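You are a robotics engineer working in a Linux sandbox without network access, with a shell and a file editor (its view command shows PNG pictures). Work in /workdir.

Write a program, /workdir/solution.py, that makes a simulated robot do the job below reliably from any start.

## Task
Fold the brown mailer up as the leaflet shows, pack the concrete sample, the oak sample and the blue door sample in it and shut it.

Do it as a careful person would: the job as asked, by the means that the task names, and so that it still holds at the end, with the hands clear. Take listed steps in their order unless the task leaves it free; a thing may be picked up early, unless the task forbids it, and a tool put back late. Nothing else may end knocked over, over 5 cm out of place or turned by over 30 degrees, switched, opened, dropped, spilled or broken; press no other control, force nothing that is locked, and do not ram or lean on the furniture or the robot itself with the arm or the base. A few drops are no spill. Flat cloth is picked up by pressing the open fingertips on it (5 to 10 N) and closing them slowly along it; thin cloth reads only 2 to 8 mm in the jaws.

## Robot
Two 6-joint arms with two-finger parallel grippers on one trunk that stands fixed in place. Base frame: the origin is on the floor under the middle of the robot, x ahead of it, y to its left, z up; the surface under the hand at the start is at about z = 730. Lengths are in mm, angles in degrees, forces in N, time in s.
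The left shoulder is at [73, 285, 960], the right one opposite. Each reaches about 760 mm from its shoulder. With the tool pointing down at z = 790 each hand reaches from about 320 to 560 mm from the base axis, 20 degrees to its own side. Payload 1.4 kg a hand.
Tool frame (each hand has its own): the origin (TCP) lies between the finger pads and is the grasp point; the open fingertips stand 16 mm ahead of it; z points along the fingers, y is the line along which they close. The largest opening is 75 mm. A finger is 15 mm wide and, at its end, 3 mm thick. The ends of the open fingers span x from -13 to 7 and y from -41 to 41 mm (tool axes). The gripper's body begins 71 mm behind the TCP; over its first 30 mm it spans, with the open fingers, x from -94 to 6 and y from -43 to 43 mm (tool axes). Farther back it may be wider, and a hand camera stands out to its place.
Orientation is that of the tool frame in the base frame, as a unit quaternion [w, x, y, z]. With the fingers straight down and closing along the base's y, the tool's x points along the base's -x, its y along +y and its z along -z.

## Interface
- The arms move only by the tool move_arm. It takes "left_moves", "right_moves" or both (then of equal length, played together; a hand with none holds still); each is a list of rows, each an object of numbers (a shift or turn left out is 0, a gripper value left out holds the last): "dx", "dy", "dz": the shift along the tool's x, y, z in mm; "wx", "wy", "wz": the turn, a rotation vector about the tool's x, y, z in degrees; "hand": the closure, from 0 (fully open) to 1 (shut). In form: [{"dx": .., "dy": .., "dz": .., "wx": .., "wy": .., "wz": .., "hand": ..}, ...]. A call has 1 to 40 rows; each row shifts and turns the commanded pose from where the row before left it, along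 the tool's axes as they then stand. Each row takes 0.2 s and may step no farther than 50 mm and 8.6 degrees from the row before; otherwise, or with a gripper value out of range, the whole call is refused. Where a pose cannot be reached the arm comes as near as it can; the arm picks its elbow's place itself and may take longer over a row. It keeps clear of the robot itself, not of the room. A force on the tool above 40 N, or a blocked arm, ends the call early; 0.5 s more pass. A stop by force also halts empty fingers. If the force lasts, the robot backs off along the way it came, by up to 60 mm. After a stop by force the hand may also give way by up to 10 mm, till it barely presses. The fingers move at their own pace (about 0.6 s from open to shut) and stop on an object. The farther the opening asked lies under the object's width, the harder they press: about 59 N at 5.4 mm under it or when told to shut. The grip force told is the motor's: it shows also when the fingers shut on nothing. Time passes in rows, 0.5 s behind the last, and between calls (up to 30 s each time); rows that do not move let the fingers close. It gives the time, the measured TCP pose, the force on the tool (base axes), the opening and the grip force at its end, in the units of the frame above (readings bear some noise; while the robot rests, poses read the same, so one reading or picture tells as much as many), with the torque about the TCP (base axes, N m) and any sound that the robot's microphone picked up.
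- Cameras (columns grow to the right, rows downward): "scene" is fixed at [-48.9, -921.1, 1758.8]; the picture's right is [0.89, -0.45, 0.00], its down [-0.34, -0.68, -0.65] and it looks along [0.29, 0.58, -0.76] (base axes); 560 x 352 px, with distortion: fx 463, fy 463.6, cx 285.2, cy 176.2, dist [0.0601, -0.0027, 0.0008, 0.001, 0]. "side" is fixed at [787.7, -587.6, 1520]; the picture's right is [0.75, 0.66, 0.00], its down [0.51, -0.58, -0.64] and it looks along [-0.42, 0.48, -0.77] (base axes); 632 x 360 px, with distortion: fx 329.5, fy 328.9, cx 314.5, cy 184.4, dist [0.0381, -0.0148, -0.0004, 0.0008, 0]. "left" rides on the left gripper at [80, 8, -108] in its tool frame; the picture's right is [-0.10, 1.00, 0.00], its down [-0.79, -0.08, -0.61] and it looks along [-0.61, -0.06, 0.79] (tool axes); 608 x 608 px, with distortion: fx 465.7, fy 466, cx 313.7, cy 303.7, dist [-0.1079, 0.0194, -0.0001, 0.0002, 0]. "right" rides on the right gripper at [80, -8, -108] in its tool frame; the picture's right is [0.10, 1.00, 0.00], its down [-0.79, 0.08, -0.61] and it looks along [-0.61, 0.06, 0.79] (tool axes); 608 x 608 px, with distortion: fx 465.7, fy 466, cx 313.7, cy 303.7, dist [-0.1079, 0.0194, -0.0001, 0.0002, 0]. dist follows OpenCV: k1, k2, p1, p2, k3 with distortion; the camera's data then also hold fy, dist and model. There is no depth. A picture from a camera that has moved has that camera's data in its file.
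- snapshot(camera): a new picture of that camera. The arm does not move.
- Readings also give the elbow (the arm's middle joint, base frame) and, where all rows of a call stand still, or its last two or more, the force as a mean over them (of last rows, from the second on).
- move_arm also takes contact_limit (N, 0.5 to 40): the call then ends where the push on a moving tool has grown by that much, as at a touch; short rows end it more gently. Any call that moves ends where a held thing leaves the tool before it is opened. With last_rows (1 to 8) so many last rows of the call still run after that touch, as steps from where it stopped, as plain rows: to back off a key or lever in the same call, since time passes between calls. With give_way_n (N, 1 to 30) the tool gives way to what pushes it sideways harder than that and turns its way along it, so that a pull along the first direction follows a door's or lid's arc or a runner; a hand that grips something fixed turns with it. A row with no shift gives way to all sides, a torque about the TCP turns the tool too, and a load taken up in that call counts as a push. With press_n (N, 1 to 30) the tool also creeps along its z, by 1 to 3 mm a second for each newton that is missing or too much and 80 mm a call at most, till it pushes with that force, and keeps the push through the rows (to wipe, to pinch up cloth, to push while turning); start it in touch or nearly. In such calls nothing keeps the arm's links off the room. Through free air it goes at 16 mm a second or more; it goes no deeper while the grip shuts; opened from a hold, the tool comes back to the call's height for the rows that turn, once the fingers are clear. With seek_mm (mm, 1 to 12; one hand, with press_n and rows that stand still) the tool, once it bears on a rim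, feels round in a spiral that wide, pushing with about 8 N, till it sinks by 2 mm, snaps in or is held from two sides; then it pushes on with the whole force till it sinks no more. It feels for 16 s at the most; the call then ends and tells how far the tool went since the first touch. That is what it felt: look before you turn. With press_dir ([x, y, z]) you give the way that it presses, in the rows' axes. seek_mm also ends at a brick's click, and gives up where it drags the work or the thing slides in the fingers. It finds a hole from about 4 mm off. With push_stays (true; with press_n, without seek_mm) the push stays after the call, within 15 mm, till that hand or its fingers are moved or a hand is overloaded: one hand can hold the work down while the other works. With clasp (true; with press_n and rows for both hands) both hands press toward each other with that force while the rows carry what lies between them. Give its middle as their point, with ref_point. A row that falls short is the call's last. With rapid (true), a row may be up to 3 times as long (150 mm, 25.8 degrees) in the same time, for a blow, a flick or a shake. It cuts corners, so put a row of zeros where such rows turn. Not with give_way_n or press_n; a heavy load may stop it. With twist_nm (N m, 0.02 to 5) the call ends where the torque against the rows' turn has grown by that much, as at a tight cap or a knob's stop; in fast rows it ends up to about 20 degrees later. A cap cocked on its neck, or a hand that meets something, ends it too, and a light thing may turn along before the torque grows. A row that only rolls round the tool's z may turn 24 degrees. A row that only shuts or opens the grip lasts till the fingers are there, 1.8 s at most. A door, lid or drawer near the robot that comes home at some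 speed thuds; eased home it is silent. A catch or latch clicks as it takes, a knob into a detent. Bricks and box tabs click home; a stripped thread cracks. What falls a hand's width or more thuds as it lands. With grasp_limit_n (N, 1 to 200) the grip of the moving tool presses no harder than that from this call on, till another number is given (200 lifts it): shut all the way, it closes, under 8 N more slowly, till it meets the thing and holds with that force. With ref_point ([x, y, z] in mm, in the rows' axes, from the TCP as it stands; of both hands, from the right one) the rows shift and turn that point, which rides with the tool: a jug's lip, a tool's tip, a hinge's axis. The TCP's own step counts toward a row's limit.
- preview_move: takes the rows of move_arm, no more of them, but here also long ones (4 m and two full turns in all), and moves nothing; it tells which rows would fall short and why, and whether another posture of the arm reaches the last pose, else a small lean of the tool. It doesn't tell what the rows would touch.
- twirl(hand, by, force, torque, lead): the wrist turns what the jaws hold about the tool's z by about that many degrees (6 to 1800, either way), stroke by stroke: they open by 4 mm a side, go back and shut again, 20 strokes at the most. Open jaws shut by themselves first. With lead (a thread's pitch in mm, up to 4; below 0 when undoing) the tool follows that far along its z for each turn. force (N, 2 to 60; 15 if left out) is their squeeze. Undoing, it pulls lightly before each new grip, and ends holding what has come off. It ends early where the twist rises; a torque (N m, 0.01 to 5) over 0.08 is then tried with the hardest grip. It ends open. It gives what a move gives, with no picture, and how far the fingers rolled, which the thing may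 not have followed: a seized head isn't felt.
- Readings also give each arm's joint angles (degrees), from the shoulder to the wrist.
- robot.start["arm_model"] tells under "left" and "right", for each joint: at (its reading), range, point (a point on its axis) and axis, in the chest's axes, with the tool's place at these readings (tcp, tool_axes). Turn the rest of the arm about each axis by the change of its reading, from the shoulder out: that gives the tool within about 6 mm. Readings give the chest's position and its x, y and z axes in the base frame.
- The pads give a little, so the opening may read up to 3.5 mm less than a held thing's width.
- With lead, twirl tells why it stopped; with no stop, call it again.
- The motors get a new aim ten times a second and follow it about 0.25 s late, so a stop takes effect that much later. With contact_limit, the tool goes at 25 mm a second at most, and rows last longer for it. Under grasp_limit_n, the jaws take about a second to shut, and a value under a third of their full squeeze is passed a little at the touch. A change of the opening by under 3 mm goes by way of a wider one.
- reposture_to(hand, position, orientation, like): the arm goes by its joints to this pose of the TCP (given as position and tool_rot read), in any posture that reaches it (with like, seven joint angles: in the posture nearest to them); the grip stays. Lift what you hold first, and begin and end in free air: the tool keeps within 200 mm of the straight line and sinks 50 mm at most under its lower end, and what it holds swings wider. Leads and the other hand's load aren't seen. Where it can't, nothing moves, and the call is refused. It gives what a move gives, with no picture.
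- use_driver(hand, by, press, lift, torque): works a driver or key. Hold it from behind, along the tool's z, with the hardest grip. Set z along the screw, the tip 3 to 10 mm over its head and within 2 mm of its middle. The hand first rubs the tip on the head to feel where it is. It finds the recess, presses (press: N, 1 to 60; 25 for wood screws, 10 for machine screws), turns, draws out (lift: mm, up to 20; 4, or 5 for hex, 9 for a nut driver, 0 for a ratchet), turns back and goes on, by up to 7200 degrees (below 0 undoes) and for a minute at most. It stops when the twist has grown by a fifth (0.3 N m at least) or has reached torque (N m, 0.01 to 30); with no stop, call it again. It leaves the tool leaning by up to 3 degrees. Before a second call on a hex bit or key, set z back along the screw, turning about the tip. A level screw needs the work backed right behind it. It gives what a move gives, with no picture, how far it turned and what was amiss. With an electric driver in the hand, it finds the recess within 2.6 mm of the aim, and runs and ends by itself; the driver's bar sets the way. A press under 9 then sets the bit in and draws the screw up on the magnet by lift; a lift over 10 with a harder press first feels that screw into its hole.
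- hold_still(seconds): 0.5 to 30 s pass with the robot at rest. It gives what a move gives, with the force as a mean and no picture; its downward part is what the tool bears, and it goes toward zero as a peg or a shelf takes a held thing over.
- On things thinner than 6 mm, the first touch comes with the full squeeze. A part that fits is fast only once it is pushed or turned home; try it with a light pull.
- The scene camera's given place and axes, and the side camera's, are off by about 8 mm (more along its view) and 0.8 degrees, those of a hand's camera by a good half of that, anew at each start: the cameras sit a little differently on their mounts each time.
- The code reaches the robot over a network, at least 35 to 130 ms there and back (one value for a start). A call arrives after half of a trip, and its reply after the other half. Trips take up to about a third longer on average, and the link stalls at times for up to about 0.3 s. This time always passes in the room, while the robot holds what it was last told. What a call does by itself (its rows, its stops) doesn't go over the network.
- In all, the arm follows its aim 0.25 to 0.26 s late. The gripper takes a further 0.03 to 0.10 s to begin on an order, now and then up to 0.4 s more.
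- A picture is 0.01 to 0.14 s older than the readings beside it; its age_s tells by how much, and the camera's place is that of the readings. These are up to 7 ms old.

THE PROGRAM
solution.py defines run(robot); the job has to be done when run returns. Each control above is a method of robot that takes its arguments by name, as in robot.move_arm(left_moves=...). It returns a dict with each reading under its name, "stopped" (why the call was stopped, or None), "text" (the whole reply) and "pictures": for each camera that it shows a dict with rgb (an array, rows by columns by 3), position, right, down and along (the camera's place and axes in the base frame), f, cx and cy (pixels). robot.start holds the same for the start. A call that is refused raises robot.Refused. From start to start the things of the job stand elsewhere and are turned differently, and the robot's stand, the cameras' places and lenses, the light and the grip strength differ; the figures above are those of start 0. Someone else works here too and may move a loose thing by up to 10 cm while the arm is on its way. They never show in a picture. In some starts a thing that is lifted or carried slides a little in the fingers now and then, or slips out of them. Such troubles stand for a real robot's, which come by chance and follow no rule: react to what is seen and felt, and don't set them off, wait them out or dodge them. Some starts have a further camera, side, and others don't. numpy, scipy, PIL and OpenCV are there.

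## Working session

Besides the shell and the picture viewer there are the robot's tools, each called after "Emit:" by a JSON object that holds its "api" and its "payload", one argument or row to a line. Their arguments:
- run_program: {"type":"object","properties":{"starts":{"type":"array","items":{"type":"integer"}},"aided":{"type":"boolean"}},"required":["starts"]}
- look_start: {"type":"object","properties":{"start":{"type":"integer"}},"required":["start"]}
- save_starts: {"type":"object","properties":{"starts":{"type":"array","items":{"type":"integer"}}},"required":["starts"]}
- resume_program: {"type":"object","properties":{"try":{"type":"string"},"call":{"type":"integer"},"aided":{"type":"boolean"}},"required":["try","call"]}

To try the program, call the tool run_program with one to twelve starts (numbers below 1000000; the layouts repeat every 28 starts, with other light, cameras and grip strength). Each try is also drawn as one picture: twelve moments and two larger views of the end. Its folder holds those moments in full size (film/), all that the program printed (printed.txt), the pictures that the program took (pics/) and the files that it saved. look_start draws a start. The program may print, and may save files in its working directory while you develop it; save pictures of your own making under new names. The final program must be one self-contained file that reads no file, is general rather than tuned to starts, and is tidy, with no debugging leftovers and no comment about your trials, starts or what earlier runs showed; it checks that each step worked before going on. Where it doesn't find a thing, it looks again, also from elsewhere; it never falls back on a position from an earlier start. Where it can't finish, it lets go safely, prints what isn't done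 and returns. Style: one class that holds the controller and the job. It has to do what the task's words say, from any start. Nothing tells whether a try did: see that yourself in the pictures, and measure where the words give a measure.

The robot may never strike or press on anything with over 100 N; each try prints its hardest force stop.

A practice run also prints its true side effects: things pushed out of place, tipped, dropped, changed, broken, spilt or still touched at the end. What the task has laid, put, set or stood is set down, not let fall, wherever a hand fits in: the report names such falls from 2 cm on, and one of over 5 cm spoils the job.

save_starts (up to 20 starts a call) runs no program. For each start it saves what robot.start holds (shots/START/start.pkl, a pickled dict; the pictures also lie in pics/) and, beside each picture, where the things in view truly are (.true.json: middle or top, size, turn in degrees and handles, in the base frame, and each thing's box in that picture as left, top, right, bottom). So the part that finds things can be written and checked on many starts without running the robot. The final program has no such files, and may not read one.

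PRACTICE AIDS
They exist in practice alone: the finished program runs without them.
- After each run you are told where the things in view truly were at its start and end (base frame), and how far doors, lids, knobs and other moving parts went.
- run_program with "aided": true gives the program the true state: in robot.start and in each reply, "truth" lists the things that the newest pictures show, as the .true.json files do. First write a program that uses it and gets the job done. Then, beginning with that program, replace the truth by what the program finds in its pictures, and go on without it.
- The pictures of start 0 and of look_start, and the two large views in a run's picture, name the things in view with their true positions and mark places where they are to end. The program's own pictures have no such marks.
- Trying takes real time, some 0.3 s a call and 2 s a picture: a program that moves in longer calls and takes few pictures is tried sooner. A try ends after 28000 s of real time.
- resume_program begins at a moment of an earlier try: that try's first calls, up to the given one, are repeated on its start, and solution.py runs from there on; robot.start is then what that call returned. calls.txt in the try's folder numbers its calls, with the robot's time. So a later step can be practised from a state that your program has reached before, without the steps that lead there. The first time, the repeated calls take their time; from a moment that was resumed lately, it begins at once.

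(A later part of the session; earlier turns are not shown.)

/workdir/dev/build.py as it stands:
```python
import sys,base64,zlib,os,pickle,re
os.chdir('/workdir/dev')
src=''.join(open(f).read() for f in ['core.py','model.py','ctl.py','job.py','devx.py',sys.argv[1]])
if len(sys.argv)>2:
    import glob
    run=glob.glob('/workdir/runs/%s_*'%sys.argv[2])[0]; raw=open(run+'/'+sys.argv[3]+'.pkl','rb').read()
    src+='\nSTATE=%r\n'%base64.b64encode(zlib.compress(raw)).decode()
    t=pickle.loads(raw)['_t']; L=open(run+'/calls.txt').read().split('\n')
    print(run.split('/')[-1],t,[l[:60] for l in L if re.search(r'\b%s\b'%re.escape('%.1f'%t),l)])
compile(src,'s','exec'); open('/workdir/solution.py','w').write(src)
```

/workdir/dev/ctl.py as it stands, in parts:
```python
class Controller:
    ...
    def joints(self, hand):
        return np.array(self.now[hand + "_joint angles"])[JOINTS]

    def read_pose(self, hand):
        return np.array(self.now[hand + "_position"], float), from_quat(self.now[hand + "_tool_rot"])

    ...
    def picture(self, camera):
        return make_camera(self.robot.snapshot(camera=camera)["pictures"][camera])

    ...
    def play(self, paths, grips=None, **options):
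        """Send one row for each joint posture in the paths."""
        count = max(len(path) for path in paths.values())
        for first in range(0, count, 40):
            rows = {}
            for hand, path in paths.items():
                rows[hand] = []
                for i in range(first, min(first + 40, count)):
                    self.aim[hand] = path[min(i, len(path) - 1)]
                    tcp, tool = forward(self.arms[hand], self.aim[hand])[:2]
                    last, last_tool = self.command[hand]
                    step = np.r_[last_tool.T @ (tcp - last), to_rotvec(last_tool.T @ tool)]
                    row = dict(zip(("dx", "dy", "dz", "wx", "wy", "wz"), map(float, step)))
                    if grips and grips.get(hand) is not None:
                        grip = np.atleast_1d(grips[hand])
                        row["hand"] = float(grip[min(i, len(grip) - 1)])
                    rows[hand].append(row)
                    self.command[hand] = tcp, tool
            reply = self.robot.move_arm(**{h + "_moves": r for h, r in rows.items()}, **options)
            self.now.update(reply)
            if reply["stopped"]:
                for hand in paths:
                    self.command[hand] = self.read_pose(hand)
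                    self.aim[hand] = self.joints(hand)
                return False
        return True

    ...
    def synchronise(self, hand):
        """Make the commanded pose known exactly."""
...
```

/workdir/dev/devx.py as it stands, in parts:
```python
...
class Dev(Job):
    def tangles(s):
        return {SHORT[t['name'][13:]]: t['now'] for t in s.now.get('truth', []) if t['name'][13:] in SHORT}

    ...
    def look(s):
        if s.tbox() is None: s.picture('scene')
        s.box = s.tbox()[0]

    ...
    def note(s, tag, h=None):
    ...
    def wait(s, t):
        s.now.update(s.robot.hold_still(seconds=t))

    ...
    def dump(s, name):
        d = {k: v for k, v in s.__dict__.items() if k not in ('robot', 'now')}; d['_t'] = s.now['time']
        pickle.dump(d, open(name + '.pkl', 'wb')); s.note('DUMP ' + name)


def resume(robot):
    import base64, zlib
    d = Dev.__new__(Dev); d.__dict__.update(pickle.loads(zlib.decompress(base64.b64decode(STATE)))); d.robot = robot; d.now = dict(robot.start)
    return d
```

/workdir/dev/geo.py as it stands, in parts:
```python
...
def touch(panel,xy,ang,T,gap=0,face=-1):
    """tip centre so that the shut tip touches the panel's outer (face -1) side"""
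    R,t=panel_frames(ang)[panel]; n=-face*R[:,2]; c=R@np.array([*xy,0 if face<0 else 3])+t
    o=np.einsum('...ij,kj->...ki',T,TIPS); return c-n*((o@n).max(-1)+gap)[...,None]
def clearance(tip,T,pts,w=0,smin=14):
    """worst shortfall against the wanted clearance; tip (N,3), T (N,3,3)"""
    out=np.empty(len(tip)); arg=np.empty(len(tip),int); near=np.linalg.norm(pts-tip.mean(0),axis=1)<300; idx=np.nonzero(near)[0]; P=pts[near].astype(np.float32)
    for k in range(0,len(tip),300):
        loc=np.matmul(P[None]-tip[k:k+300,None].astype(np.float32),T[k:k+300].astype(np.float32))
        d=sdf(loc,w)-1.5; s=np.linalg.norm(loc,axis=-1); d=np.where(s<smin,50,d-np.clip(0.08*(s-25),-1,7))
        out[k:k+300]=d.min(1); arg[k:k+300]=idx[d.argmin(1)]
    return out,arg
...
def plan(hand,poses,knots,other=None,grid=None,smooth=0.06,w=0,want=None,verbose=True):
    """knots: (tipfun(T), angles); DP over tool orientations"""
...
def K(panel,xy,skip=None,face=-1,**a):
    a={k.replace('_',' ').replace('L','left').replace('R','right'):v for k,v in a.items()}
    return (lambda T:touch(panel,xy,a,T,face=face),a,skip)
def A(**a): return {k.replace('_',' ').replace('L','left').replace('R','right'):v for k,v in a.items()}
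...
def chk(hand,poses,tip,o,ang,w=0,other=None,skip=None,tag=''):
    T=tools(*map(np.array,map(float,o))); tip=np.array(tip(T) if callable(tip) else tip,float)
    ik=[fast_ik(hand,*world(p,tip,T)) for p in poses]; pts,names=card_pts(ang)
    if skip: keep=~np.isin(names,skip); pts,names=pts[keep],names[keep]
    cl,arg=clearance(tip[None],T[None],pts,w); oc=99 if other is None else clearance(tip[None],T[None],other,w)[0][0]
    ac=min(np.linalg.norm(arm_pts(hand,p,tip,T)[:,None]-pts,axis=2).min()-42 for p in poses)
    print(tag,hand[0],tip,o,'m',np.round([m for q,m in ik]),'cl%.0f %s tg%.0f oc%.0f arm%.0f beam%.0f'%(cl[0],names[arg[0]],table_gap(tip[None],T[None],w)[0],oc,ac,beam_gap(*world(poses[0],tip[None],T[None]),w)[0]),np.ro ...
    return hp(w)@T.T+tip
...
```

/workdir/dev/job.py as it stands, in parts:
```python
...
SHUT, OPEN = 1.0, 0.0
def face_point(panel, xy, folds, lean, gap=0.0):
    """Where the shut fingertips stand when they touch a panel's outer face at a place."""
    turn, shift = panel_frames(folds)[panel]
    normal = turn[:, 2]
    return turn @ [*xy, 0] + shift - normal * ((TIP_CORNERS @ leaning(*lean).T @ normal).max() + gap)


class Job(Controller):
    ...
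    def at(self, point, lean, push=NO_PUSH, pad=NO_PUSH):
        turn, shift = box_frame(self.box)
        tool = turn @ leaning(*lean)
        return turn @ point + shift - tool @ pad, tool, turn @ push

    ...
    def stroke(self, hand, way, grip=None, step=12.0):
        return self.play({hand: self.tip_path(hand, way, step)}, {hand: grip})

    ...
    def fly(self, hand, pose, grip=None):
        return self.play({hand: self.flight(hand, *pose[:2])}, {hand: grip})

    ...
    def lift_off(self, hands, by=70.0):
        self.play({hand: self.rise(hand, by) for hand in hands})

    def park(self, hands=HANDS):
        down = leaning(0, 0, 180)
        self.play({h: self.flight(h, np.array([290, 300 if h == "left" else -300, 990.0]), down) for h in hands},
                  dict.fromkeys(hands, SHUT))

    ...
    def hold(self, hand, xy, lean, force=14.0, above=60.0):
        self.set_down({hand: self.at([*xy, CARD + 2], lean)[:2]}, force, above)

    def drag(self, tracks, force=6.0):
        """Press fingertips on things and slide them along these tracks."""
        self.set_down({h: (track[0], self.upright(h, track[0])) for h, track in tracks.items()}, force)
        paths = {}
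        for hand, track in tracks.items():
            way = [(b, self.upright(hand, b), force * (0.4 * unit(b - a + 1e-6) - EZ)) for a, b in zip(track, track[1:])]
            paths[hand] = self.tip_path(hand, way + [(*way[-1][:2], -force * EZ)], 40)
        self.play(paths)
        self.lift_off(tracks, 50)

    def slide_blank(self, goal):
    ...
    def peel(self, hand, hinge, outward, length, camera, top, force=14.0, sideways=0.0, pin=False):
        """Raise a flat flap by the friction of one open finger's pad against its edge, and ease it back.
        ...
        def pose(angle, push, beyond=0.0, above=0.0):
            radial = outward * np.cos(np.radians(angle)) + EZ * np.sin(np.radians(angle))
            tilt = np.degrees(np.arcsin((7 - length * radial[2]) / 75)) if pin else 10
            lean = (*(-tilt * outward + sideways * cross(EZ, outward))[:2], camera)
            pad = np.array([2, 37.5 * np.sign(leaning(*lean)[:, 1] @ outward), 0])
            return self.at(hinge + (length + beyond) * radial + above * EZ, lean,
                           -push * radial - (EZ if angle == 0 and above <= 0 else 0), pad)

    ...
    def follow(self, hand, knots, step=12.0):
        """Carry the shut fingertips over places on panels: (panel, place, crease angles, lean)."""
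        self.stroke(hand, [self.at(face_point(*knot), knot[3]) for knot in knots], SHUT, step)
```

```bash
cd /workdir; cat runs/015_start17/printed.txt | head -40
```

```text
in t116 r(276 3 4) e(-6 1 -0) F(10 -4 3)  
arc 8 t117 r(274 7 6) e(-8 5 -4) F(14 2 -1) box(-3 2 0) tilt0  
arc 16 t118 r(273 7 10) e(-7 5 -5) F(14 4 -0) box(-3 2 0) tilt0 tuck=10 
arc 24 t118 r(272 7 13) e(-6 5 -6) F(14 2 2) box(-3 2 0) tilt0 tuck=18 
arc 32 t119 r(270 6 16) e(-5 4 -7) F(14 -0 4) box(-3 2 0) tilt0 tuck=26 
arc 40 t120 r(267 7 20) e(-4 5 -7) F(11 -1 5) box(-3 2 0) tilt0 tuck=35 
back 30 t121 r(270 7 16) e(-5 5 -6) F(9 -2 3) box(-3 2 0) tilt0 tuck=26 
back 20 t122 r(274 7 14) e(-6 5 -3) F(6 -0 2) box(-3 2 0) tilt0 tuck=18 
back 20 t123 r(283 5 18) e(1 3 -0) F(-1 0 0) box(-3 2 0) tilt0 tuck=14 
off t125 r(298 2 63) e(0 0 -1) F(-0 -1 -1) box(-3 2 0) tilt0  
DUMP peel t126 box(-3 2 0) tilt0 tuck=14 
MISS right [ 456. -538.  744.] 6.8 [-42.  84.  24.  86.  50. -46.]
MISS right [ 449. -529.  742.] 13.6 [-42.  83.  27.  86.  50. -45.]
MISS right [ 442. -520.  740.] 20.6 [-41.  83.  31.  86.  50. -44.]
MISS right [ 435. -512.  737.] 27.6 [-41.  82.  34.  86.  50. -43.]
MISS right [ 428. -503.  735.] 34.5 [-41.  82.  37.  86.  49. -42.]
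MISS right [ 428. -494.  734.] 32.1 [-40.  82.  38.  86.  49. -41.]
MISS right [ 429. -485.  734.] 29.6 [-39.  82.  39.  86.  49. -41.]
under t131 r(320 4 7) e(-0 -0 -0) F(-3 -5 1) box(-6 2 0) tilt0  stopped in row 7 (right hand): the force on the tool passed its limit at 40 N (the readings are from after the stop); the commanded pose is now the measured one
MISS right [ 431. -486.  738.] 50.5 [-40.  80.  40.  86.  48. -42.]
MISS right [ 430. -480.  739.] 17.7 [-39.  81.  39.  86.  48. -41.]
MISS right [ 429. -473.  740.] 26.6 [-38.  80.  41.  86.  48. -41.]
tuck 0 0 18 t132 r(304 1 4) e(10 4 -3) F(10 2 4) box(-6 2 0) tilt0  
MISS right [ 427. -466.  747.] 4.5 [-38.  78.  43.  86.  48. -41.]
MISS right [ 427. -465.  757.] 9.0 [-38.  76.  44.  86.  48. -40.]
MISS right [ 428. -463.  768.] 13.7 [-38.  74.  46.  86.  48. -40.]
MISS right [ 428. -462.  778.] 18.5 [-38.  72.  47.  86.  48. -40.]
MISS right [ 429. -461.  789.] 23.3 [-37.  71.  49.  86.  47. -39.]
MISS right [ 429. -460.  799.] 28.2 [-37.  69.  50.  86.  47. -39.]
tuck 8 10 16 t134 r(292 1 53) e(11 2 -11) F(6 3 0) box(-8 2 0) tilt0 tuck=22 lid=7 back=4 
MISS right [ 428. -449.  805.] 3.2 [-37.  67.  52.  86.  47. -38.]
MISS right [ 428. -444.  815.] 6.5 [-36.  65.  53.  86.  47. -37.]
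MISS right [ 428. -440.  825.] 9.9 [-36.  63.  55.  86.  46. -37.]
MISS right [ 429. -435.  835.] 13.4 [-35.  61.  56.  86.  46. -36.]
MISS right [ 429. -430.  845.] 17.0 [-34.  59.  58.  86.  46. -35.]
MISS right [ 429. -425.  856.] 20.6 [-34.  58.  59.  86.  45. -34.]
MISS right [ 429. -420.  866.] 24.3 [-33.  56.  60.  86.  45. -34.]
MISS right [ 430. -415.  876.] 28.0 [-33.  54.  61.  86.  44. -33.]
tuck 22 21 16 t136 r(242 0 130) e(5 1 -10) F(4 3 -0) box(-12 3 0) tilt8 tuck=24 lid=12 back=12 front=8 
MISS right [ 430. -402.  878.] 3.0 [-32.  53.  62.  86.  44. -32.]
```

```bash
cd /workdir/dev; cat > p2.py <<'EOF'
from geo import *
P=[(420,-170,-90),(480,-170,-90),(370,-170,-90)]
H=chk('left',P,(-10,0,4),(50,20,270),A(back=125,lid=4,tuck=14),skip=['floor'])
chk('left',P,(-10,0,4),(50,30,270),A(back=125,lid=4,tuck=14),skip=['floor'])
chk('left',P,(-10,-30,4),(50,20,285),A(back=125,lid=4,tuck=14),skip=['floor'])
for hy in (20,30):
  chk('right',P,(345,0,50),(-50,hy,270),A(tuck=14))
  chk('right',P,(312,0,4),(-50,hy,270),A(tuck=14))
  for p, x, b, l, t, tilt in (('tuck', 300, 0, 0, 18, 50), ('tuck', 298, 22, 15, 18, 50), ('tuck', 298, 40, 18, 16, 50), ('tuck', 285, 55, 20, 14, 50), ('lid', 235, 68, 15, 14, 50), ('lid', 180, 78, 10, 14, 50), ('back', 124, 90, 3, 14, 45), ('back', 122, 125, 3, 14, 35), ('back', 122, 175, 3, 14, 25)):
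    a=A(back=b,lid=l,tuck=t); chk('right',P,lambda T:touch(p,(x,0),a,T),(-tilt,hy,270),a,other=H if b<130 else None)
EOF
python p2.py | cut -c1-150
```

```text
 l [-10.   0.   4.] (50, 20, 270) m [57. 46. 62.] cl6 front tg9 oc99 arm29 beam140 [-41.  61.  88. -16.  66. -52.]
 l [-10.   0.   4.] (50, 30, 270) m [59. 52. 56.] cl3 front tg8 oc99 arm29 beam127 [-44.  59.  95. -24.  74. -51.]
 l [-10. -30.   4.] (50, 20, 285) m [50. 53. 46.] cl4 front tg7 oc99 arm40 beam113 [-43.  58.  97. -23.  67. -68.]
 r [345.   0.  50.] (-50, 20, 270) m [-19. -38.  -5.] cl37 tuck tg57 oc99 arm187 beam142 [-45.  89.  14. 107. 134. -57.]
 r [312.   0.   4.] (-50, 20, 270) m [  3. -20.  11.] cl-0 tuck tg11 oc99 arm132 beam142 [-42.  80.  43.  85. 135. -53.]Traceback (most recent call last):
  File "/workdir/dev/p2.py", line 10, in <module>
    a=A(back=b,lid=l,tuck=t); chk('right',P,lambda T:touch(p,(x,0),a,T),(-tilt,hy,270),a,other=H if b<130 else None)
                              ~~~^^^^^^^^^^^^^^^^^^^^^^^^^^^^^^^^^^^^^^^^^^^^^^^^^^^^^^^^^^^^^^^^^^^^^^^^^^^^^^^^^^^
  File "/workdir/dev/geo.py", line 125, in chk
    cl,arg=clearance(tip[None],T[None],pts,w); oc=99 if other is None else clearance(tip[None],T[None],other,w)[0][0]
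                                                                           ~~~~~~~~~^^^^^^^^^^^^^^^^^^^^^^^^^^^
  File "/workdir/dev/geo.py", line 75, in clearance
    out[k:k+300]=d.min(1); arg[k:k+300]=idx[d.argmin(1)]
                 ~~~~~^^^
    return umr_minimum(a, axis, None, out, keepdims, initial, where)
ValueError: zero-size array to reduction operation minimum which has no identity
```

```bash
cd /workdir/dev; sed -i 's/    for k in range(0,len(tip),300):/    if not len(P): return np.full(len(tip),99.),np.zeros(len(tip),int)\n    for k in range(0,len(tip),300):/' geo.py; cat > p2.py <<'EOF'
from geo import *
for cy,th in ((-120,-90),(-120,-100)):
  P=[(420,cy,th),(480,cy,th),(380,cy,th)]
  H=chk('left',P,(-10,0,4),(50,20,270),A(back=125,lid=4,tuck=14),skip=['floor'])
  ks=[(lambda T:np.array([314,0,4.]),A(tuck=14),[])]+[K(p,(x,0),back=b,lid=l,tuck=t) for p,x,b,l,t in (('tuck', 303, 0, 0, 25), ('tuck', 300, 22, 15, 18), ('tuck', 298, 40, 18, 16), ('tuck', 285, 55, 20, 14), ('lid', 235, 68, 15, 14), ('lid', 180, 78, 10, 14), ('back', 124, 90, 3, 14), ('back', 122, 125, 3, 14), ('back', 122, 175, 3, 14))]
  plan('right',P,ks,smooth=0.15,grid=(np.arange(-60,1,10),np.arange(-10,51,10),np.arange(150,361,15)))
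EOF
python p2.py | cut -c1-150
```

```text
 l [-10.   0.   4.] (50, 20, 270) m [61. 54. 61.] cl6 front tg9 oc99 arm26 beam140 [-37.  56.  99. -20.  63. -48.]
0 [314.   0.   4.] (-50, 30, 255) m25 cl2 tuck tg7 oc99 [-40.  65.  76.  57. 141. -33.]
1 [300.7   0.   17.3] (-60, 40, 255) m19 cl-2 tuck tg4 oc99 [-40.  68.  73.  65. 149. -40.]
2 [255.1   0.  135.6] (-50, 30, 255) m25 cl3 tuck tg138 oc99 [-33.  39.  90.  60. 142. -23.]
3 [198.    0.  190.6] (-40, 20, 255) m24 cl4 tuck tg207 oc99 [-22.  26.  92.  60. 132.  -7.]
4 [139.7   0.  207.7] (-40, 10, 255) m15 cl7 tuck tg224 oc99 [-13.  27.  87.  67. 131.   2.]
5 [106.1   0.  168.3] (-40, 10, 255) m28 cl5 lid tg185 oc99 [ -8.  27.  97.  53. 130.   8.]
6 [ 83.2   0.  118.2] (-40, 10, 255) m41 cl5 lid tg134 oc99 [ -5.  31. 104.  39. 130.  13.]
7 [66.4  0.  64. ] (-40, 10, 255) m48 cl7 lid tg80 oc99 [ -2.  37. 108.  26. 130.  16.]
8 [29.5  0.  52.9] (-40, 10, 255) m49 cl7 back tg69 oc99 [  4.  38. 110.  19. 129.  23.]
9 [1.5 0.  9.8] (-40, 10, 255) m50 cl6 back tg26 oc99 [  8.  45. 111.   8. 128.  28.]
cost 50.4
 l [-10.   0.   4.] (50, 20, 270) m [53. 45. 55.] cl6 front tg9 oc99 arm17 beam159 [-35.  60.  89.  -9.  55. -38.]
0 [314.   0.   4.] (-40, 0, 255) m21 cl0 tuck tg10 oc99 [-39.  60.  83.  59. 124. -21.]
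1 [300.8   0.   17. ] (-10, 0, 255) m41 cl-0 tuck tg42 oc99 [-26.  40. 104.  39. 100.  -1.]
2 [255.6   0.  135.3] (-40, 0, 255) m13 cl-0 tuck tg141 oc99 [-31.  38.  89.  70. 127. -12.]
3 [197.9   0.  190.7] (-40, 0, 255) m11 cl4 tuck tg197 oc99 [-23.  28.  91.  72. 129.  -2.]
4 [139.5   0.  207.7] (-40, 0, 255) m17 cl6 tuck tg214 oc99 [-14.  24.  94.  66. 130.  10.]
5 [105.9   0.  168.3] (-40, 0, 255) m29 cl4 lid tg174 oc99 [ -9.  25. 101.  53. 130.  17.]
6 [ 83.    0.  118.2] (-40, 0, 255) m41 cl6 lid tg124 oc99 [ -5.  29. 107.  40. 130.  21.]
7 [66.1  0.  64. ] (-40, 0, 255) m48 cl6 lid tg70 oc99 [ -3.  36. 110.  27. 130.  25.]
8 [28.9  0.  52.5] (-40, 0, 255) m49 cl7 back tg59 oc99 [  3.  38. 111.  20. 129.  32.]
9 [ 1.5  0.  10.1] (-40, 0, 255) m50 cl5 back tg16 oc99 [  7.  46. 110.  10. 128.  37.]
cost 48.0
```

```bash
cd /workdir/dev; python - <<'EOF'
s=open('job.py').read()
s=s.replace("        self.play(paths)\n","        self.play(paths)\n        for hand in tracks: self.note('dragged', hand)\n")
open('job.py','w').write(s)
s=open('ctl.py').read()
s=s.replace("""                    self.command[hand] = self.read_pose(hand)
                    self.aim[hand] = self.joints(hand)
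""","""                    self.aim[hand], self.lean[hand], self.push[hand] = self.joints(hand), np.zeros(6), np.zeros(3)
                    self.synchronise(hand)
""")
open('ctl.py','w').write(s)
EOF
cat > x.py <<'EOF'


def run(robot):
    d = resume(robot); d.look()
    d.slide_blank(np.array([420, -120, -92.])); d.park(); d.picture('scene'); d.look()
    d.hold('left', (-10, 0), (50, 20, 270)); d.note('hold', 'left'); d.look(); d.dump('h')
    d.peel('right', (254, 0), (1, 0), 65.7, 270, 55, pin=True)
    d.dump('peel')
    if d.tangles()['tuck'] < 6: return
    L = (-45, 25, 255)
    d.fly('right', d.at([340, 0, 60], (-30, 20, 255)), SHUT)
    d.stroke('right', [d.at([330, 0, 8], L), d.at([306, 0, 6], L)]); d.note('under', 'right')
    for p, x, b, l, t, lean in (('tuck', 300, 3, 3, 28, L), ('tuck', 298, 22, 15, 26, L), ('tuck', 298, 40, 18, 24, (-40, 20, 255)), ('tuck', 285, 55, 20, 22, (-40, 12, 255)), ('lid', 235, 68, 15, 0, (-40, 12, 255)), ('lid', 180, 78, 10, 0, (-40, 12, 255)), ('back', 124, 90, 0, 0, (-40, 12, 255)), ('back', 123, 108, 0, 0, (-40, 12, 255)), ('back', 123, 125, 0, 0, (-35, 12, 255))):
        d.follow('right', [(p, (x, 0), dict(back=b, lid=l, tuck=t), lean)]); d.note('%s %d %d %d' % (p, b, l, t), 'right')
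    d.picture('scene'); d.wait(.5); d.dump('up')
EOF
python build.py x.py 012 p1
```

```text
012_start17 104.5 ['55 104.5 s move_arm']
```

Emit:
{"api": "resume_program", "payload": {
  "try": "012_start17",
  "call": 55,
  "aided": true
}}

```text
start 17: the program ran to its end; ended at 168 s after 37 calls; force stops 0; side effects: sample mailer is still touched; sample mailer lid is still touched; sample mailer flap is still touched; picture: runs/016_start17/film.png
truly, at the start (base frame, mm): brown mailer middle [497.0, -192.0, 731.0], turned 170.0 degrees; concrete sample middle [383.0, 34.0, 738.0], turned -111.0 degrees; brown mailer inside top [496.0, -196.0, 733.0], turned 170.0 degrees; oak sample middle [540.0, 173.0, 738.0], turned -31.0 degrees; blue door sample middle [514.0, 70.0, 738.0], turned 167.0 degrees; soap pump middle [390.0, 425.0, 778.0], turned -90.0 degrees; swivel spout middle [509.0, 387.0, 842.0], turned 50.0 degrees; soap pump flange middle [320.0, 425.0, 760.0], turned -90.0 degrees; spout bush middle [300.0, 325.0, 747.0], turned -90.0 degrees; spout trim ring middle [370.0, 325.0, 736.0], turned -90.0 degrees; soap nozzle middle [461.0, 311.0, 742.0], turned 80.0 degrees; brown mailer right inner wall middle [281.0, -154.0, 731.0], turned to 0.0 degrees (shut 90.0, open 0.0); brown mailer right wall top middle [320.0, -161.0, 731.0], turned to 0.0 degrees (shut 90.0, open 0.0); brown mailer right outer wall middle [359.0, -168.0, 731.0], turned to 0.0 degrees (shut 90.0, open 0.0); brown mailer right front ear middle [388.0, -75.0, 731.0], turned to -0.0 degrees (shut 90.0, open 0.0); brown mailer right back ear middle [355.0, -265.0, 731.0], turned to 0.0 degrees (shut 90.0, open 0.0)
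truly, at the end (base frame, mm): brown mailer middle [425.0, -124.0, 731.0], turned 179.0 degrees; concrete sample middle [371.0, 193.0, 738.0], turned -98.0 degrees; brown mailer inside top [425.0, -128.0, 733.0], turned 179.0 degrees; oak sample middle [554.0, 219.0, 738.0], turned -45.0 degrees; blue door sample middle [476.0, 188.0, 738.0], turned 168.0 degrees; brown mailer lid middle [424.0, -179.0, 785.0], turned to 133.0 degrees (shut 90.0, open 0.0); brown mailer back wall middle [424.0, -213.0, 756.0], turned to 43.0 degrees (shut 90.0, open 0.0); brown mailer tuck flap middle [426.0, -94.0, 810.0], turned to -34.6 degrees (shut 90.0, open 0.0); brown mailer front wall middle [427.0, -26.0, 732.0], turned to 0.2 degrees (shut 90.0, open 0.0); brown mailer right lid wing middle [305.0, -177.0, 785.0], turned to 0.2 degrees (shut 90.0, open 0.0); brown mailer left lid wing middle [544.0, -181.0, 785.0], turned to 0.1 degrees (shut 90.0, open 0.0); brown mailer right back ear middle [296.0, -209.0, 755.0], turned to 0.1 degrees (shut 90.0, open 0.0); brown mailer left outer wall middle [565.0, -127.0, 732.0], turned to 0.2 degrees (shut 90.0, open 0.0); brown mailer right outer wall middle [285.0, -122.0, 732.0], turned to 0.6 degrees (shut 90.0, open 0.0); brown mailer left back ear middle [552.0, -214.0, 756.0], turned to 0.1 degrees (shut 90.0, open 0.0); brown mailer left front ear middle [555.0, -30.0, 732.0], turned to 0.2 degrees (shut 90.0, open 0.0)
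truly, parts that move: brown mailer right inner wall turns from 90 (shut) to 0 (open) degrees: 0 at the start, 0 to 0 on the way, 0 at the end; brown mailer right wall top turns from 90 (shut) to 0 (open) degrees: 0 at the start, 0 to 0 on the way, -0 at the end; brown mailer right outer wall turns from 90 (shut) to 0 (open) degrees: 0 at the start, 0 to 0.6 on the way, 0.6 at the end; brown mailer right front ear turns from 90 (shut) to 0 (open) degrees: -0 at the start, -0 to 0.4 on the way, 0.4 at the end; brown mailer right back ear turns from 90 (shut) to 0 (open) degrees: 0 at the start, 0 to 0.1 on the way, 0.1 at the end; brown mailer right lid wing turns from 90 (shut) to 0 (open) degrees: 0.2 at the start, 0.2 to 0.2 on the way, 0.2 at the end; brown mailer back wall turns from 90 (shut) to 0 (open) degrees: -0 at the start, -0 to 57.1 on the way, 43 at the end; brown mailer left lid wing turns from 90 (shut) to 0 (open) degrees: 0.1 at the start, 0.1 to 0.1 on the way, 0.1 at the end
slide [ 434. -173.  -91.] 7 7 [-120.  -60.    5.] [160.  80.   5.] 116.98642322418976
dragged t113 l(-165 -66 3) e(8 7 -2) F(-1 -1 4) box(-34 -8 0) tilt0  
dragged t113 r(116 67 4) e(7 4 -1) F(1 4 7) box(-34 -8 0) tilt0  
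slide [ 426. -138.  -92.] 4 4 [-120.  -40.    5.] [180.  80.   5.] 132.55215181048146
dragged t120 l(-132 -41 4) e(6 6 -1) F(1 -0 5) box(-7 -2 0) tilt0  
dragged t120 r(169 75 4) e(7 2 -1) F(1 -2 6) box(-7 -2 0) tilt0  
hold t133 l(-13 1 -1) e(-3 1 -6) F(-4 -2 18)  
DUMP h t133  
in t138 r(278 2 5) e(-4 0 0) F(13 0 2)  
arc 11 t139 r(272 4 8) e(-9 2 -4) F(12 2 0) box(-5 1 0) tilt0 tuck=4 
arc 22 t140 r(270 5 12) e(-9 3 -5) F(13 2 1) box(-6 1 0) tilt0 tuck=16 
arc 33 t141 r(267 6 17) e(-7 4 -7) F(13 4 4) box(-6 1 0) tilt0 tuck=27 
arc 44 t142 r(264 6 21) e(-5 4 -7) F(12 -1 6) box(-6 1 0) tilt0 tuck=38 
arc 55 t143 r(252 5 24) e(-10 3 -8) F(7 -0 12) box(-6 1 0) tilt0 tuck=15 
back 41 t144 r(255 4 19) e(-15 2 -8) F(5 3 7) box(-6 1 0) tilt0  
back 27 t145 r(252 3 12) e(-24 1 -9) F(-1 -2 0) box(-6 1 0) tilt0  
back 27 t146 r(279 2 21) e(0 -0 -1) F(-0 1 -1) box(-6 1 0) tilt0  
off t148 r(295 2 68) e(1 0 -2) F(0 -1 -1) box(-6 1 0) tilt0  
DUMP peel t148 box(-6 1 0) tilt0 tuck=15 
under t152 r(307 -0 4) e(1 -0 -2) F(2 1 -1) box(-6 1 0) tilt0  
tuck 3 3 28 t153 r(300 1 34) e(6 1 -5) F(5 2 -2) box(-6 1 0) tilt0 tuck=24 back=2 lid=4 
tuck 22 15 26 t156 r(256 2 132) e(7 2 -5) F(3 3 -1) box(-6 1 0) tilt0 tuck=26 back=19 lid=14 
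tuck 40 18 24 t158 r(197 3 188) e(5 3 -4) F(0 -2 -0) box(-6 1 0) tilt0 tuck=24 back=40 
tuck 55 20 22 t160 r(139 2 206) e(4 2 -2) F(1 -2 0) box(-6 1 0) tilt0 tuck=22 back=57 lid=13 
lid 68 15 0 t161 r(102 2 177) e(-4 2 8) F(2 1 6) box(-6 1 0) tilt0 tuck=17 back=52 lid=38 
lid 78 10 0 t163 r(82 1 121) e(-1 1 2) F(2 -0 1) box(-6 1 0) tilt0 tuck=16 lid=70 back=44 
back 90 0 0 t164 r(66 0 67) e(-1 0 3) F(1 1 3) box(-6 1 0) tilt0 lid=122 tuck=15 back=36 
back 108 0 0 t166 r(51 1 62) e(5 1 1) F(5 -0 5) box(-6 1 0) tilt0 lid=130 back=37 tuck=-13 
back 125 0 0 t167 r(31 2 59) e(1 2 5) F(7 0 8) box(-6 1 0) tilt0 lid=133 back=43 tuck=-35 
DUMP up t168 box(-6 1 0) tilt0 lid=133 back=43 tuck=-35
```

```bash
cd /workdir/dev; sed -i 's/np.arcsin((7 - length \* radial\[2\]) \/ 75)/np.arcsin((7 - 0.88 * length * radial[2]) \/ 75)/' job.py
cat > x.py <<'EOF'


def run(robot):
    d = resume(robot); d.look()
    L = (-45, 25, 255); M = (-40, 12, 255)
    d.fly('right', d.at([340, 0, 60], (-30, 20, 255)), SHUT)
    d.stroke('right', [d.at([330, 0, 8], L), d.at([306, 0, 6], L)]); d.note('under', 'right')
    ks = ((3, 3, 26, L), (22, 14, 25, L), (40, 16, 24, (-40, 20, 255)), (60, 20, 24, M), (80, 27, 24, (-25, 12, 255)), (100, 35, 25, (-10, 12, 255)))
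    for b, l, t, lean in ks + ((80, 27, 24, (-25, 12, 255)), (60, 20, 22, M), (45, 14, 20, (-40, 15, 255)), (30, 8, 18, (-40, 20, 255))):
        d.follow('right', [('tuck', (298, 0), dict(back=b, lid=l, tuck=t), lean)], 20); d.note('%d %d %d' % (b, l, t), 'right')
    d.picture('scene'); d.wait(.5); d.dump('up')
EOF
python build.py x.py 016 peel
```

```text
016_start17 147.8 ['79 147.8 s move_arm']
```

Emit:
{"api": "resume_program", "payload": {
  "try": "016_start17",
  "call": 79,
  "aided": true
}}

```text
start 17: the program ran to its end; ended at 169 s after 14 calls; force stops 0; side effects: sample mailer is still touched; picture: runs/017_start17/film.png
truly, at the start (base frame, mm): brown mailer middle [497.0, -192.0, 731.0], turned 170.0 degrees; concrete sample middle [383.0, 34.0, 738.0], turned -111.0 degrees; brown mailer inside top [496.0, -196.0, 733.0], turned 170.0 degrees; oak sample middle [540.0, 173.0, 738.0], turned -31.0 degrees; blue door sample middle [514.0, 70.0, 738.0], turned 167.0 degrees; soap pump middle [390.0, 425.0, 778.0], turned -90.0 degrees; swivel spout middle [509.0, 387.0, 842.0], turned 50.0 degrees; soap pump flange middle [320.0, 425.0, 760.0], turned -90.0 degrees; spout bush middle [300.0, 325.0, 747.0], turned -90.0 degrees; spout trim ring middle [370.0, 325.0, 736.0], turned -90.0 degrees; soap nozzle middle [461.0, 311.0, 742.0], turned 80.0 degrees; brown mailer right inner wall middle [281.0, -154.0, 731.0], turned to 0.0 degrees (shut 90.0, open 0.0); brown mailer right wall top middle [320.0, -161.0, 731.0], turned to 0.0 degrees (shut 90.0, open 0.0); brown mailer right outer wall middle [359.0, -168.0, 731.0], turned to 0.0 degrees (shut 90.0, open 0.0); brown mailer right front ear middle [388.0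, -75.0, 731.0], turned to -0.0 degrees (shut 90.0, open 0.0); brown mailer right back ear middle [355.0, -265.0, 731.0], turned to 0.0 degrees (shut 90.0, open 0.0)
truly, at the end (base frame, mm): brown mailer middle [425.0, -125.0, 731.0], turned 179.0 degrees; concrete sample middle [371.0, 193.0, 738.0], turned -98.0 degrees; brown mailer inside top [425.0, -129.0, 733.0], turned 179.0 degrees; oak sample middle [554.0, 219.0, 738.0], turned -45.0 degrees; blue door sample middle [476.0, 188.0, 738.0], turned 168.0 degrees; brown mailer tuck flap middle [422.0, -317.0, 915.0], turned to 8.2 degrees (shut 90.0, open 0.0); brown mailer front wall middle [427.0, -27.0, 732.0], turned to 0.3 degrees (shut 90.0, open 0.0); brown mailer back wall middle [424.0, -208.0, 761.0], turned to 52.7 degrees (shut 90.0, open 0.0); brown mailer lid middle [423.0, -266.0, 838.0], turned to 0.8 degrees (shut 90.0, open 0.0); brown mailer left outer wall middle [565.0, -127.0, 732.0], turned to 0.2 degrees (shut 90.0, open 0.0); brown mailer right outer wall middle [285.0, -122.0, 732.0], turned to 0.6 degrees (shut 90.0, open 0.0); brown mailer left front ear middle [555.0, -30.0, 732.0], turned to 0.2 degrees (shut 90.0, open 0.0); brown mailer right front ear middle [299.0, -26.0, 732.0], turned to 0.3 degrees (shut 90.0, open 0.0); brown mailer left back ear middle [551.0, -210.0, 759.0], turned to 0.1 degrees (shut 90.0, open 0.0); brown mailer right back ear middle [296.0, -205.0, 760.0], turned to 0.3 degrees (shut 90.0, open 0.0); brown mailer right lid wing middle [303.0, -264.0, 838.0], turned to 0.2 degrees (shut 90.0, open 0.0)
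truly, parts that move: brown mailer right inner wall turns from 90 (shut) to 0 (open) degrees: 0 at the start, 0 to 0 on the way, 0 at the end; brown mailer right wall top turns from 90 (shut) to 0 (open) degrees: 0 at the start, 0 to 0 on the way, -0 at the end; brown mailer right outer wall turns from 90 (shut) to 0 (open) degrees: 0 at the start, 0 to 0.6 on the way, 0.6 at the end; brown mailer right front ear turns from 90 (shut) to 0 (open) degrees: -0 at the start, -0 to 0.4 on the way, 0.3 at the end; brown mailer right back ear turns from 90 (shut) to 0 (open) degrees: 0 at the start, 0 to 0.3 on the way, 0.3 at the end; brown mailer right lid wing turns from 90 (shut) to 0 (open) degrees: 0.2 at the start, 0.2 to 0.2 on the way, 0.2 at the end; brown mailer back wall turns from 90 (shut) to 0 (open) degrees: -0 at the start, -0 to 122.5 on the way, 52.7 at the end; brown mailer left lid wing turns from 90 (shut) to 0 (open) degrees: 0.1 at the start, 0.1 to 0.2 on the way, 0.1 at the end
under t152 r(310 0 3) e(4 0 -3) F(5 0 1)  
3 3 26 t153 r(302 2 31) e(8 2 -6) F(6 0 1) tuck=29 lid=4 
22 14 25 t155 r(258 3 130) e(6 3 -5) F(2 1 -1) tuck=25 lid=13 back=20 
40 16 24 t156 r(202 3 185) e(5 3 -5) F(2 2 -0) tuck=24 back=40 lid=14 
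60 20 24 t158 r(116 3 223) e(4 3 -3) F(1 0 -0) tuck=22 back=65 lid=12 
80 27 24 t160 r(16 1 223) e(3 1 -0) F(1 -2 -0) tuck=21 back=93 lid=10 
100 35 25 t161 r(-71 0 179) e(5 0 3) F(4 -2 6) tuck=-4 back=122 lid=9 
80 27 24 t163 r(15 1 223) e(2 1 -1) F(0 1 -0) tuck=8 back=99 lid=5 
60 20 22 t165 r(117 2 226) e(3 2 -0) F(-1 -3 -1) back=74 lid=3 
45 14 20 t166 r(190 0 198) e(2 0 -0) F(-1 -4 -2) back=56 lid=0 
30 8 18 t168 r(249 -1 145) e(1 -1 -1) F(-1 1 1) back=53 
DUMP up t169 tuck=8 back=53
```

```bash
cd /workdir/dev; cat > x.py <<'EOF'


def run(robot):
    d = resume(robot); d.look()
    L = (-45, 25, 255); M = (-40, 12, 255); N = (-25, 15, 255)
    d.fly('right', d.at([340, 0, 60], (-30, 20, 255)), SHUT)
    d.stroke('right', [d.at([330, 0, 8], L), d.at([306, 0, 6], L)]); d.note('under', 'right')
    def go(b, l, t, lean, step=20):
        d.follow('right', [('tuck', (298, 0), dict(back=b, lid=l, tuck=t), lean)], step); d.note('%d %d %d' % (b, l, t), 'right')
    for k in ((3, 3, 26, L), (22, 14, 25, L), (40, 16, 24, (-40, 20, 255)), (60, 17, 24, M), (78, 17, 24, N), (94, 17, 24, N), (108, 17, 24, N)): go(*k)
    d.lift_off(['left'], 90); d.note('free'); d.park(['left'])
    for k in ((120, 18, 24, N), (135, 18, 24, N), (150, 18, 22, N), (163, 15, 15, N), (172, 6, 3, N)): go(*k)
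    d.picture('scene'); d.wait(.5); d.dump('down')
    for k in ((163, 10, 10, N), (150, 10, 15, N), (135, 10, 15, N), (120, 8, 15, N), (105, 5, 15, N), (95, 3, 15, N), (85, 0, 15, N), (72, 0, 15, M)): go(*k)
    d.picture('scene'); d.picture('side'); d.wait(.5); d.dump('up')
EOF
python build.py x.py 016 peel
```

```text
016_start17 147.8 ['79 147.8 s move_arm']
```

Emit:
{"api": "resume_program", "payload": {
  "try": "016_start17",
  "call": 79,
  "aided": true
}}

```text
start 17: the program ran to its end; ended at 186 s after 29 calls; force stops 0; side effects: none; picture: runs/018_start17/film.png
truly, at the start (base frame, mm): brown mailer middle [497.0, -192.0, 731.0], turned 170.0 degrees; concrete sample middle [383.0, 34.0, 738.0], turned -111.0 degrees; brown mailer inside top [496.0, -196.0, 733.0], turned 170.0 degrees; oak sample middle [540.0, 173.0, 738.0], turned -31.0 degrees; blue door sample middle [514.0, 70.0, 738.0], turned 167.0 degrees; soap pump middle [390.0, 425.0, 778.0], turned -90.0 degrees; swivel spout middle [509.0, 387.0, 842.0], turned 50.0 degrees; soap pump flange middle [320.0, 425.0, 760.0], turned -90.0 degrees; spout bush middle [300.0, 325.0, 747.0], turned -90.0 degrees; spout trim ring middle [370.0, 325.0, 736.0], turned -90.0 degrees; soap nozzle middle [461.0, 311.0, 742.0], turned 80.0 degrees; brown mailer right inner wall middle [281.0, -154.0, 731.0], turned to 0.0 degrees (shut 90.0, open 0.0); brown mailer right wall top middle [320.0, -161.0, 731.0], turned to 0.0 degrees (shut 90.0, open 0.0); brown mailer right outer wall middle [359.0, -168.0, 731.0], turned to 0.0 degrees (shut 90.0, open 0.0); brown mailer right front ear middle [388.0, -75.0, 731.0], turned to -0.0 degrees (shut 90.0, open 0.0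); brown mailer right back ear middle [355.0, -265.0, 731.0], turned to 0.0 degrees (shut 90.0, open 0.0)
truly, at the end (base frame, mm): brown mailer middle [425.0, -128.0, 731.0], turned 179.0 degrees; concrete sample middle [371.0, 193.0, 738.0], turned -98.0 degrees; brown mailer inside top [425.0, -132.0, 733.0], turned 179.0 degrees; oak sample middle [554.0, 219.0, 738.0], turned -45.0 degrees; blue door sample middle [476.0, 188.0, 738.0], turned 168.0 degrees; brown mailer tuck flap middle [424.0, -162.0, 950.0], turned to 17.4 degrees (shut 90.0, open 0.0); brown mailer lid middle [424.0, -189.0, 863.0], turned to 19.5 degrees (shut 90.0, open 0.0); brown mailer right lid wing middle [305.0, -186.0, 863.0], turned to 0.2 degrees (shut 90.0, open 0.0); brown mailer left lid wing middle [543.0, -191.0, 863.0], turned to 0.1 degrees (shut 90.0, open 0.0); brown mailer back wall middle [424.0, -195.0, 768.0], turned to 81.4 degrees (shut 90.0, open 0.0); brown mailer right back ear middle [296.0, -193.0, 766.0], turned to -1.4 degrees (shut 90.0, open 0.0); spout bush middle [300.0, 325.0, 747.0], turned -90.0 degrees; brown mailer left back ear middle [551.0, -198.0, 766.0], turned to -1.4 degrees (shut 90.0, open 0.0); swivel spout middle [509.0, 387.0, 842.0], turned 50.0 degrees; soap pump middle [390.0, 425.0, 778.0], turned -90.0 degrees; soap pump flange middle [320.0, 425.0, 760.0], turned -90.0 degrees
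truly, parts that move: brown mailer right inner wall turns from 90 (shut) to 0 (open) degrees: 0 at the start, 0 to 0 on the way, 0 at the end; brown mailer right wall top turns from 90 (shut) to 0 (open) degrees: 0 at the start, 0 to 0.1 on the way, 0.1 at the end; brown mailer right outer wall turns from 90 (shut) to 0 (open) degrees: 0 at the start, -0.1 to 0.6 on the way, -0 at the end; brown mailer right front ear turns from 90 (shut) to 0 (open) degrees: -0 at the start, -0 to 0.4 on the way, 0.3 at the end; brown mailer right back ear turns from 90 (shut) to 0 (open) degrees: 0 at the start, -6.2 to 0.3 on the way, -1.4 at the end; brown mailer tuck flap turns from 90 (shut) to 0 (open) degrees: 15.1 at the start, 15 to 29.6 on the way, 17.4 at the end; brown mailer front wall turns from 90 (shut) to 0 (open) degrees: 0.3 at the start, 0.3 to 7.8 on the way, 1 at the end; brown mailer back wall turns from 90 (shut) to 0 (open) degrees: 0 at the start, 0 to 138.7 on the way, 81.4 at the end
under t152 r(310 1 3) e(4 1 -3) F(6 1 -0)  
3 3 26 t153 r(302 2 31) e(8 2 -6) F(6 -0 1) tuck=30 lid=4 
22 14 25 t155 r(258 3 129) e(7 3 -6) F(3 2 -1) tuck=25 lid=13 back=20 
40 16 24 t156 r(202 3 186) e(5 3 -4) F(1 2 -2) tuck=24 back=40 lid=14 
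60 17 24 t158 r(126 3 223) e(5 3 -2) F(0 -2 -1) tuck=23 back=63 lid=12 
78 17 24 t159 r(53 2 232) e(4 2 -1) F(1 3 2) tuck=22 back=83 lid=11 
94 17 24 t161 r(-12 1 219) e(3 1 -1) F(2 -3 -0) back=99 lid=10 
108 17 24 t162 r(-64 0 195) e(2 0 0) F(1 -3 0) tuck=21 back=114 
free t164 tuck=21 lid=9 back=114 
120 18 24 t169 r(-104 -0 163) e(1 -0 1) F(1 1 0) box(0 0 0) tilt1 lid=8 back=127 
135 18 24 t170 r(-141 0 115) e(-1 0 2) F(1 -1 1) box(0 0 0) tilt5 lid=14 back=136 front=5 
150 18 22 t172 r(-163 0 62) e(0 0 3) F(1 1 2) box(0 0 0) tilt8 lid=29 front=8 back=138 Rbe=-4 
163 15 15 t173 r(-173 1 24) e(-2 1 3) F(1 -4 2) box(0 0 0) tilt7 tuck=22 front=7 lid=39 back=139 Rbe=-6 
172 6 3 t173 r(-176 1 21) e(-1 1 3) F(2 -2 2) box(0 0 0) tilt7 lid=40 
DUMP down t175 box(0 0 0) tilt7 tuck=22 front=7 lid=40 back=139 Rbe=-6 
163 10 10 t176 r(-173 0 40) e(-2 0 1) F(-1 1 -0) box(0 0 0) tilt4 front=4 lid=37 back=138 
150 10 15 t177 r(-157 1 87) e(0 1 1) F(-1 0 -0) box(3 0 0) tilt0 tuck=21 front=0 lid=29 back=134 Rbe=-2 
135 10 15 t178 r(-128 2 139) e(1 2 -0) F(0 -1 -0) box(4 0 0) tilt0 tuck=20 lid=26 back=123 Rbe=0 
120 8 15 t180 r(-82 2 187) e(-0 2 -1) F(-0 0 -1) box(4 0 0) tilt0 tuck=18 lid=24 back=109 
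105 5 15 t181 r(-18 1 221) e(2 1 -2) F(1 -1 -2) box(4 0 0) tilt0 lid=21 back=94 
95 3 15 t182 r(28 2 233) e(2 2 -2) F(0 -1 -0) box(4 0 0) tilt0 lid=20 back=83 
85 0 15 t184 r(79 1 236) e(3 1 -1) F(0 -2 -1) box(4 0 0) tilt0 tuck=17 back=81 
72 0 15 t185 r(130 0 229) e(2 0 1) F(-1 -2 0) box(4 0 0) tilt0  
DUMP up t186 box(4 0 0) tilt0 tuck=17 lid=20 back=81
```

```bash
cd /workdir/dev; cat > x.py <<'EOF'


def run(robot):
    d = resume(robot); d.look(); M = (-40, 12, 255)
    d.stroke('right', [d.at([150, 0, 140], M), d.at([95, 0, 60], M)], step=25)
    d.hold('left', (-10, 0), (50, 20, 270)); d.note('hold', 'left')
    def go(b, N=0, R=0):
        r = np.array([np.cos(np.radians(b)), 0, np.sin(np.radians(b))]); n = np.array([-r[2], 0, r[0]])
        d.stroke('right', [d.at(face_point('back', (122, 0), dict(back=b), M), M, n * N - r * R)], step=10); d.note('%d' % b, 'right')
    go(80); go(95, 2); go(110, 4, 2)
    d.lift_off(['left'], 90); d.note('free'); d.park(['left'])
    go(125, 6, 4); go(135, 6, 4); go(145, 8, 3); go(155, 8, 2); go(165, 8); go(174, 10); 
    d.picture('scene'); d.picture('right')
    go(155, 6); go(135, 4, 2); go(115, 2, 2); go(100, 1, 1); go(85); go(70)
    d.picture('scene'); d.picture('side'); d.wait(.5); d.dump('up')
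EOF
python build.py x.py 018 up
```

```text
018_start17 186.2 ['108 186.2 s hold_still']
```

Emit:
{"api": "resume_program", "payload": {
  "try": "018_start17",
  "call": 108,
  "aided": true
}}

```text
start 17: the program ran to its end; ended at 218 s after 25 calls; force stops 0; side effects: none; picture: runs/019_start17/film.png
truly, at the start (base frame, mm): brown mailer middle [497.0, -192.0, 731.0], turned 170.0 degrees; concrete sample middle [383.0, 34.0, 738.0], turned -111.0 degrees; brown mailer inside top [496.0, -196.0, 733.0], turned 170.0 degrees; oak sample middle [540.0, 173.0, 738.0], turned -31.0 degrees; blue door sample middle [514.0, 70.0, 738.0], turned 167.0 degrees; soap pump middle [390.0, 425.0, 778.0], turned -90.0 degrees; swivel spout middle [509.0, 387.0, 842.0], turned 50.0 degrees; soap pump flange middle [320.0, 425.0, 760.0], turned -90.0 degrees; spout bush middle [300.0, 325.0, 747.0], turned -90.0 degrees; spout trim ring middle [370.0, 325.0, 736.0], turned -90.0 degrees; soap nozzle middle [461.0, 311.0, 742.0], turned 80.0 degrees; brown mailer right inner wall middle [281.0, -154.0, 731.0], turned to 0.0 degrees (shut 90.0, open 0.0); brown mailer right wall top middle [320.0, -161.0, 731.0], turned to 0.0 degrees (shut 90.0, open 0.0); brown mailer right outer wall middle [359.0, -168.0, 731.0], turned to 0.0 degrees (shut 90.0, open 0.0); brown mailer right front ear middle [388.0, -75.0, 731.0], turned to -0.0 degrees (shut 90.0, open 0.0); brown mailer right back ear middle [355.0, -265.0, 731.0], turned to 0.0 degrees (shut 90.0, open 0.0)
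truly, at the end (base frame, mm): brown mailer middle [428.0, -71.0, 731.0], turned 177.0 degrees; concrete sample middle [371.0, 193.0, 738.0], turned -98.0 degrees; brown mailer inside top [428.0, -75.0, 733.0], turned 177.0 degrees; oak sample middle [554.0, 219.0, 738.0], turned -45.0 degrees; blue door sample middle [476.0, 188.0, 738.0], turned 168.0 degrees; brown mailer back wall middle [424.0, -139.0, 768.0], turned to 79.2 degrees (shut 90.0, open 0.0); brown mailer lid middle [424.0, -140.0, 863.0], turned to 16.9 degrees (shut 90.0, open 0.0); brown mailer left back ear middle [551.0, -147.0, 766.0], turned to -1.3 degrees (shut 90.0, open 0.0); brown mailer right back ear middle [297.0, -132.0, 766.0], turned to -1.3 degrees (shut 90.0, open 0.0); brown mailer left lid wing middle [543.0, -146.0, 863.0], turned to 0.1 degrees (shut 90.0, open 0.0); brown mailer tuck flap middle [425.0, -120.0, 953.0], turned to 17.2 degrees (shut 90.0, open 0.0); brown mailer left outer wall middle [568.0, -79.0, 732.0], turned to 0.1 degrees (shut 90.0, open 0.0); brown mailer right outer wall middle [288.0, -63.0, 731.0], turned to -0.0 degrees (shut 90.0, open 0.0); brown mailer left wall top middle [608.0, -81.0, 732.0], turned to -0.1 degrees (shut 90.0, open 0.0); brown mailer right wall top middle [248.0, -61.0, 732.0], turned to 0.1 degrees (shut 90.0, open 0.0); spout bush middle [300.0, 325.0, 747.0], turned -90.0 degrees
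truly, parts that move: brown mailer right inner wall turns from 90 (shut) to 0 (open) degrees: 0 at the start, 0 to 0 on the way, 0 at the end; brown mailer right wall top turns from 90 (shut) to 0 (open) degrees: 0 at the start, 0 to 0.1 on the way, 0.1 at the end; brown mailer right outer wall turns from 90 (shut) to 0 (open) degrees: 0 at the start, 0 to 0.6 on the way, -0 at the end; brown mailer right front ear turns from 90 (shut) to 0 (open) degrees: -0 at the start, -0 to 0.4 on the way, 0.3 at the end; brown mailer right back ear turns from 90 (shut) to 0 (open) degrees: 0 at the start, -6.1 to 0.3 on the way, -1.3 at the end; brown mailer tuck flap turns from 90 (shut) to 0 (open) degrees: 15.1 at the start, 15 to 29.6 on the way, 17.2 at the end; brown mailer front wall turns from 90 (shut) to 0 (open) degrees: 0.3 at the start, 0.3 to 7.9 on the way, 0.9 at the end; brown mailer back wall turns from 90 (shut) to 0 (open) degrees: 0 at the start, 0 to 138.6 on the way, 79.2 at the end
hold t196 l(-13 1 -1) e(-3 1 -6) F(-4 -3 18) tuck=0 lid=19 
80 t196 r(78 -0 59) e(0 -0 -2) F(1 0 -1)  
95 t198 r(60 -1 63) e(-2 -1 0) F(1 3 -1) back=95 
110 t199 r(46 -1 59) e(1 -1 -1) F(-0 1 2) back=109 
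free t201 box(-8 -0 -1) tilt0 back=101 lid=18 tuck=17 
125 t205 r(36 -2 43) e(7 -2 -10) F(1 -0 1) box(-29 0 -2) tilt0 back=89 
135 t206 r(30 -3 35) e(9 -3 -11) F(0 4 -1) box(-37 0 -2) tilt0 back=87 lid=17 
145 t207 r(24 -3 25) e(10 -3 -13) F(0 0 1) box(-44 0 -2) tilt0 back=85 
155 t208 r(19 -3 16) e(11 -3 -14) F(1 -1 1) box(-48 1 -2) tilt0 back=83 
165 t209 r(14 -3 8) e(10 -3 -12) F(0 0 1) box(-52 1 -2) tilt0 back=81 tuck=0 
174 t210 r(14 -4 1) e(13 -4 -10) F(8 -5 17) box(-53 1 -2) tilt0  
155 t211 r(13 -2 21) e(5 -2 -9) F(-0 -1 -1) box(-57 2 -2) tilt0 back=79 tuck=17 
135 t213 r(27 -1 39) e(6 -1 -7) F(-1 0 -2) box(-57 2 -2) tilt0  
115 t214 r(43 0 54) e(4 0 -4) F(-1 3 -1) box(-57 2 -2) tilt0  
100 t215 r(57 0 59) e(1 0 -3) F(-0 0 -0) box(-57 2 -2) tilt0  
85 t216 r(73 1 61) e(1 1 -0) F(-2 -3 1) box(-57 2 -2) tilt0  
70 t217 r(89 1 57) e(2 1 0) F(-1 -2 1) box(-57 2 -2) tilt0  
DUMP up t218 box(-57 2 -2) tilt0 back=79 lid=17 tuck=17
```

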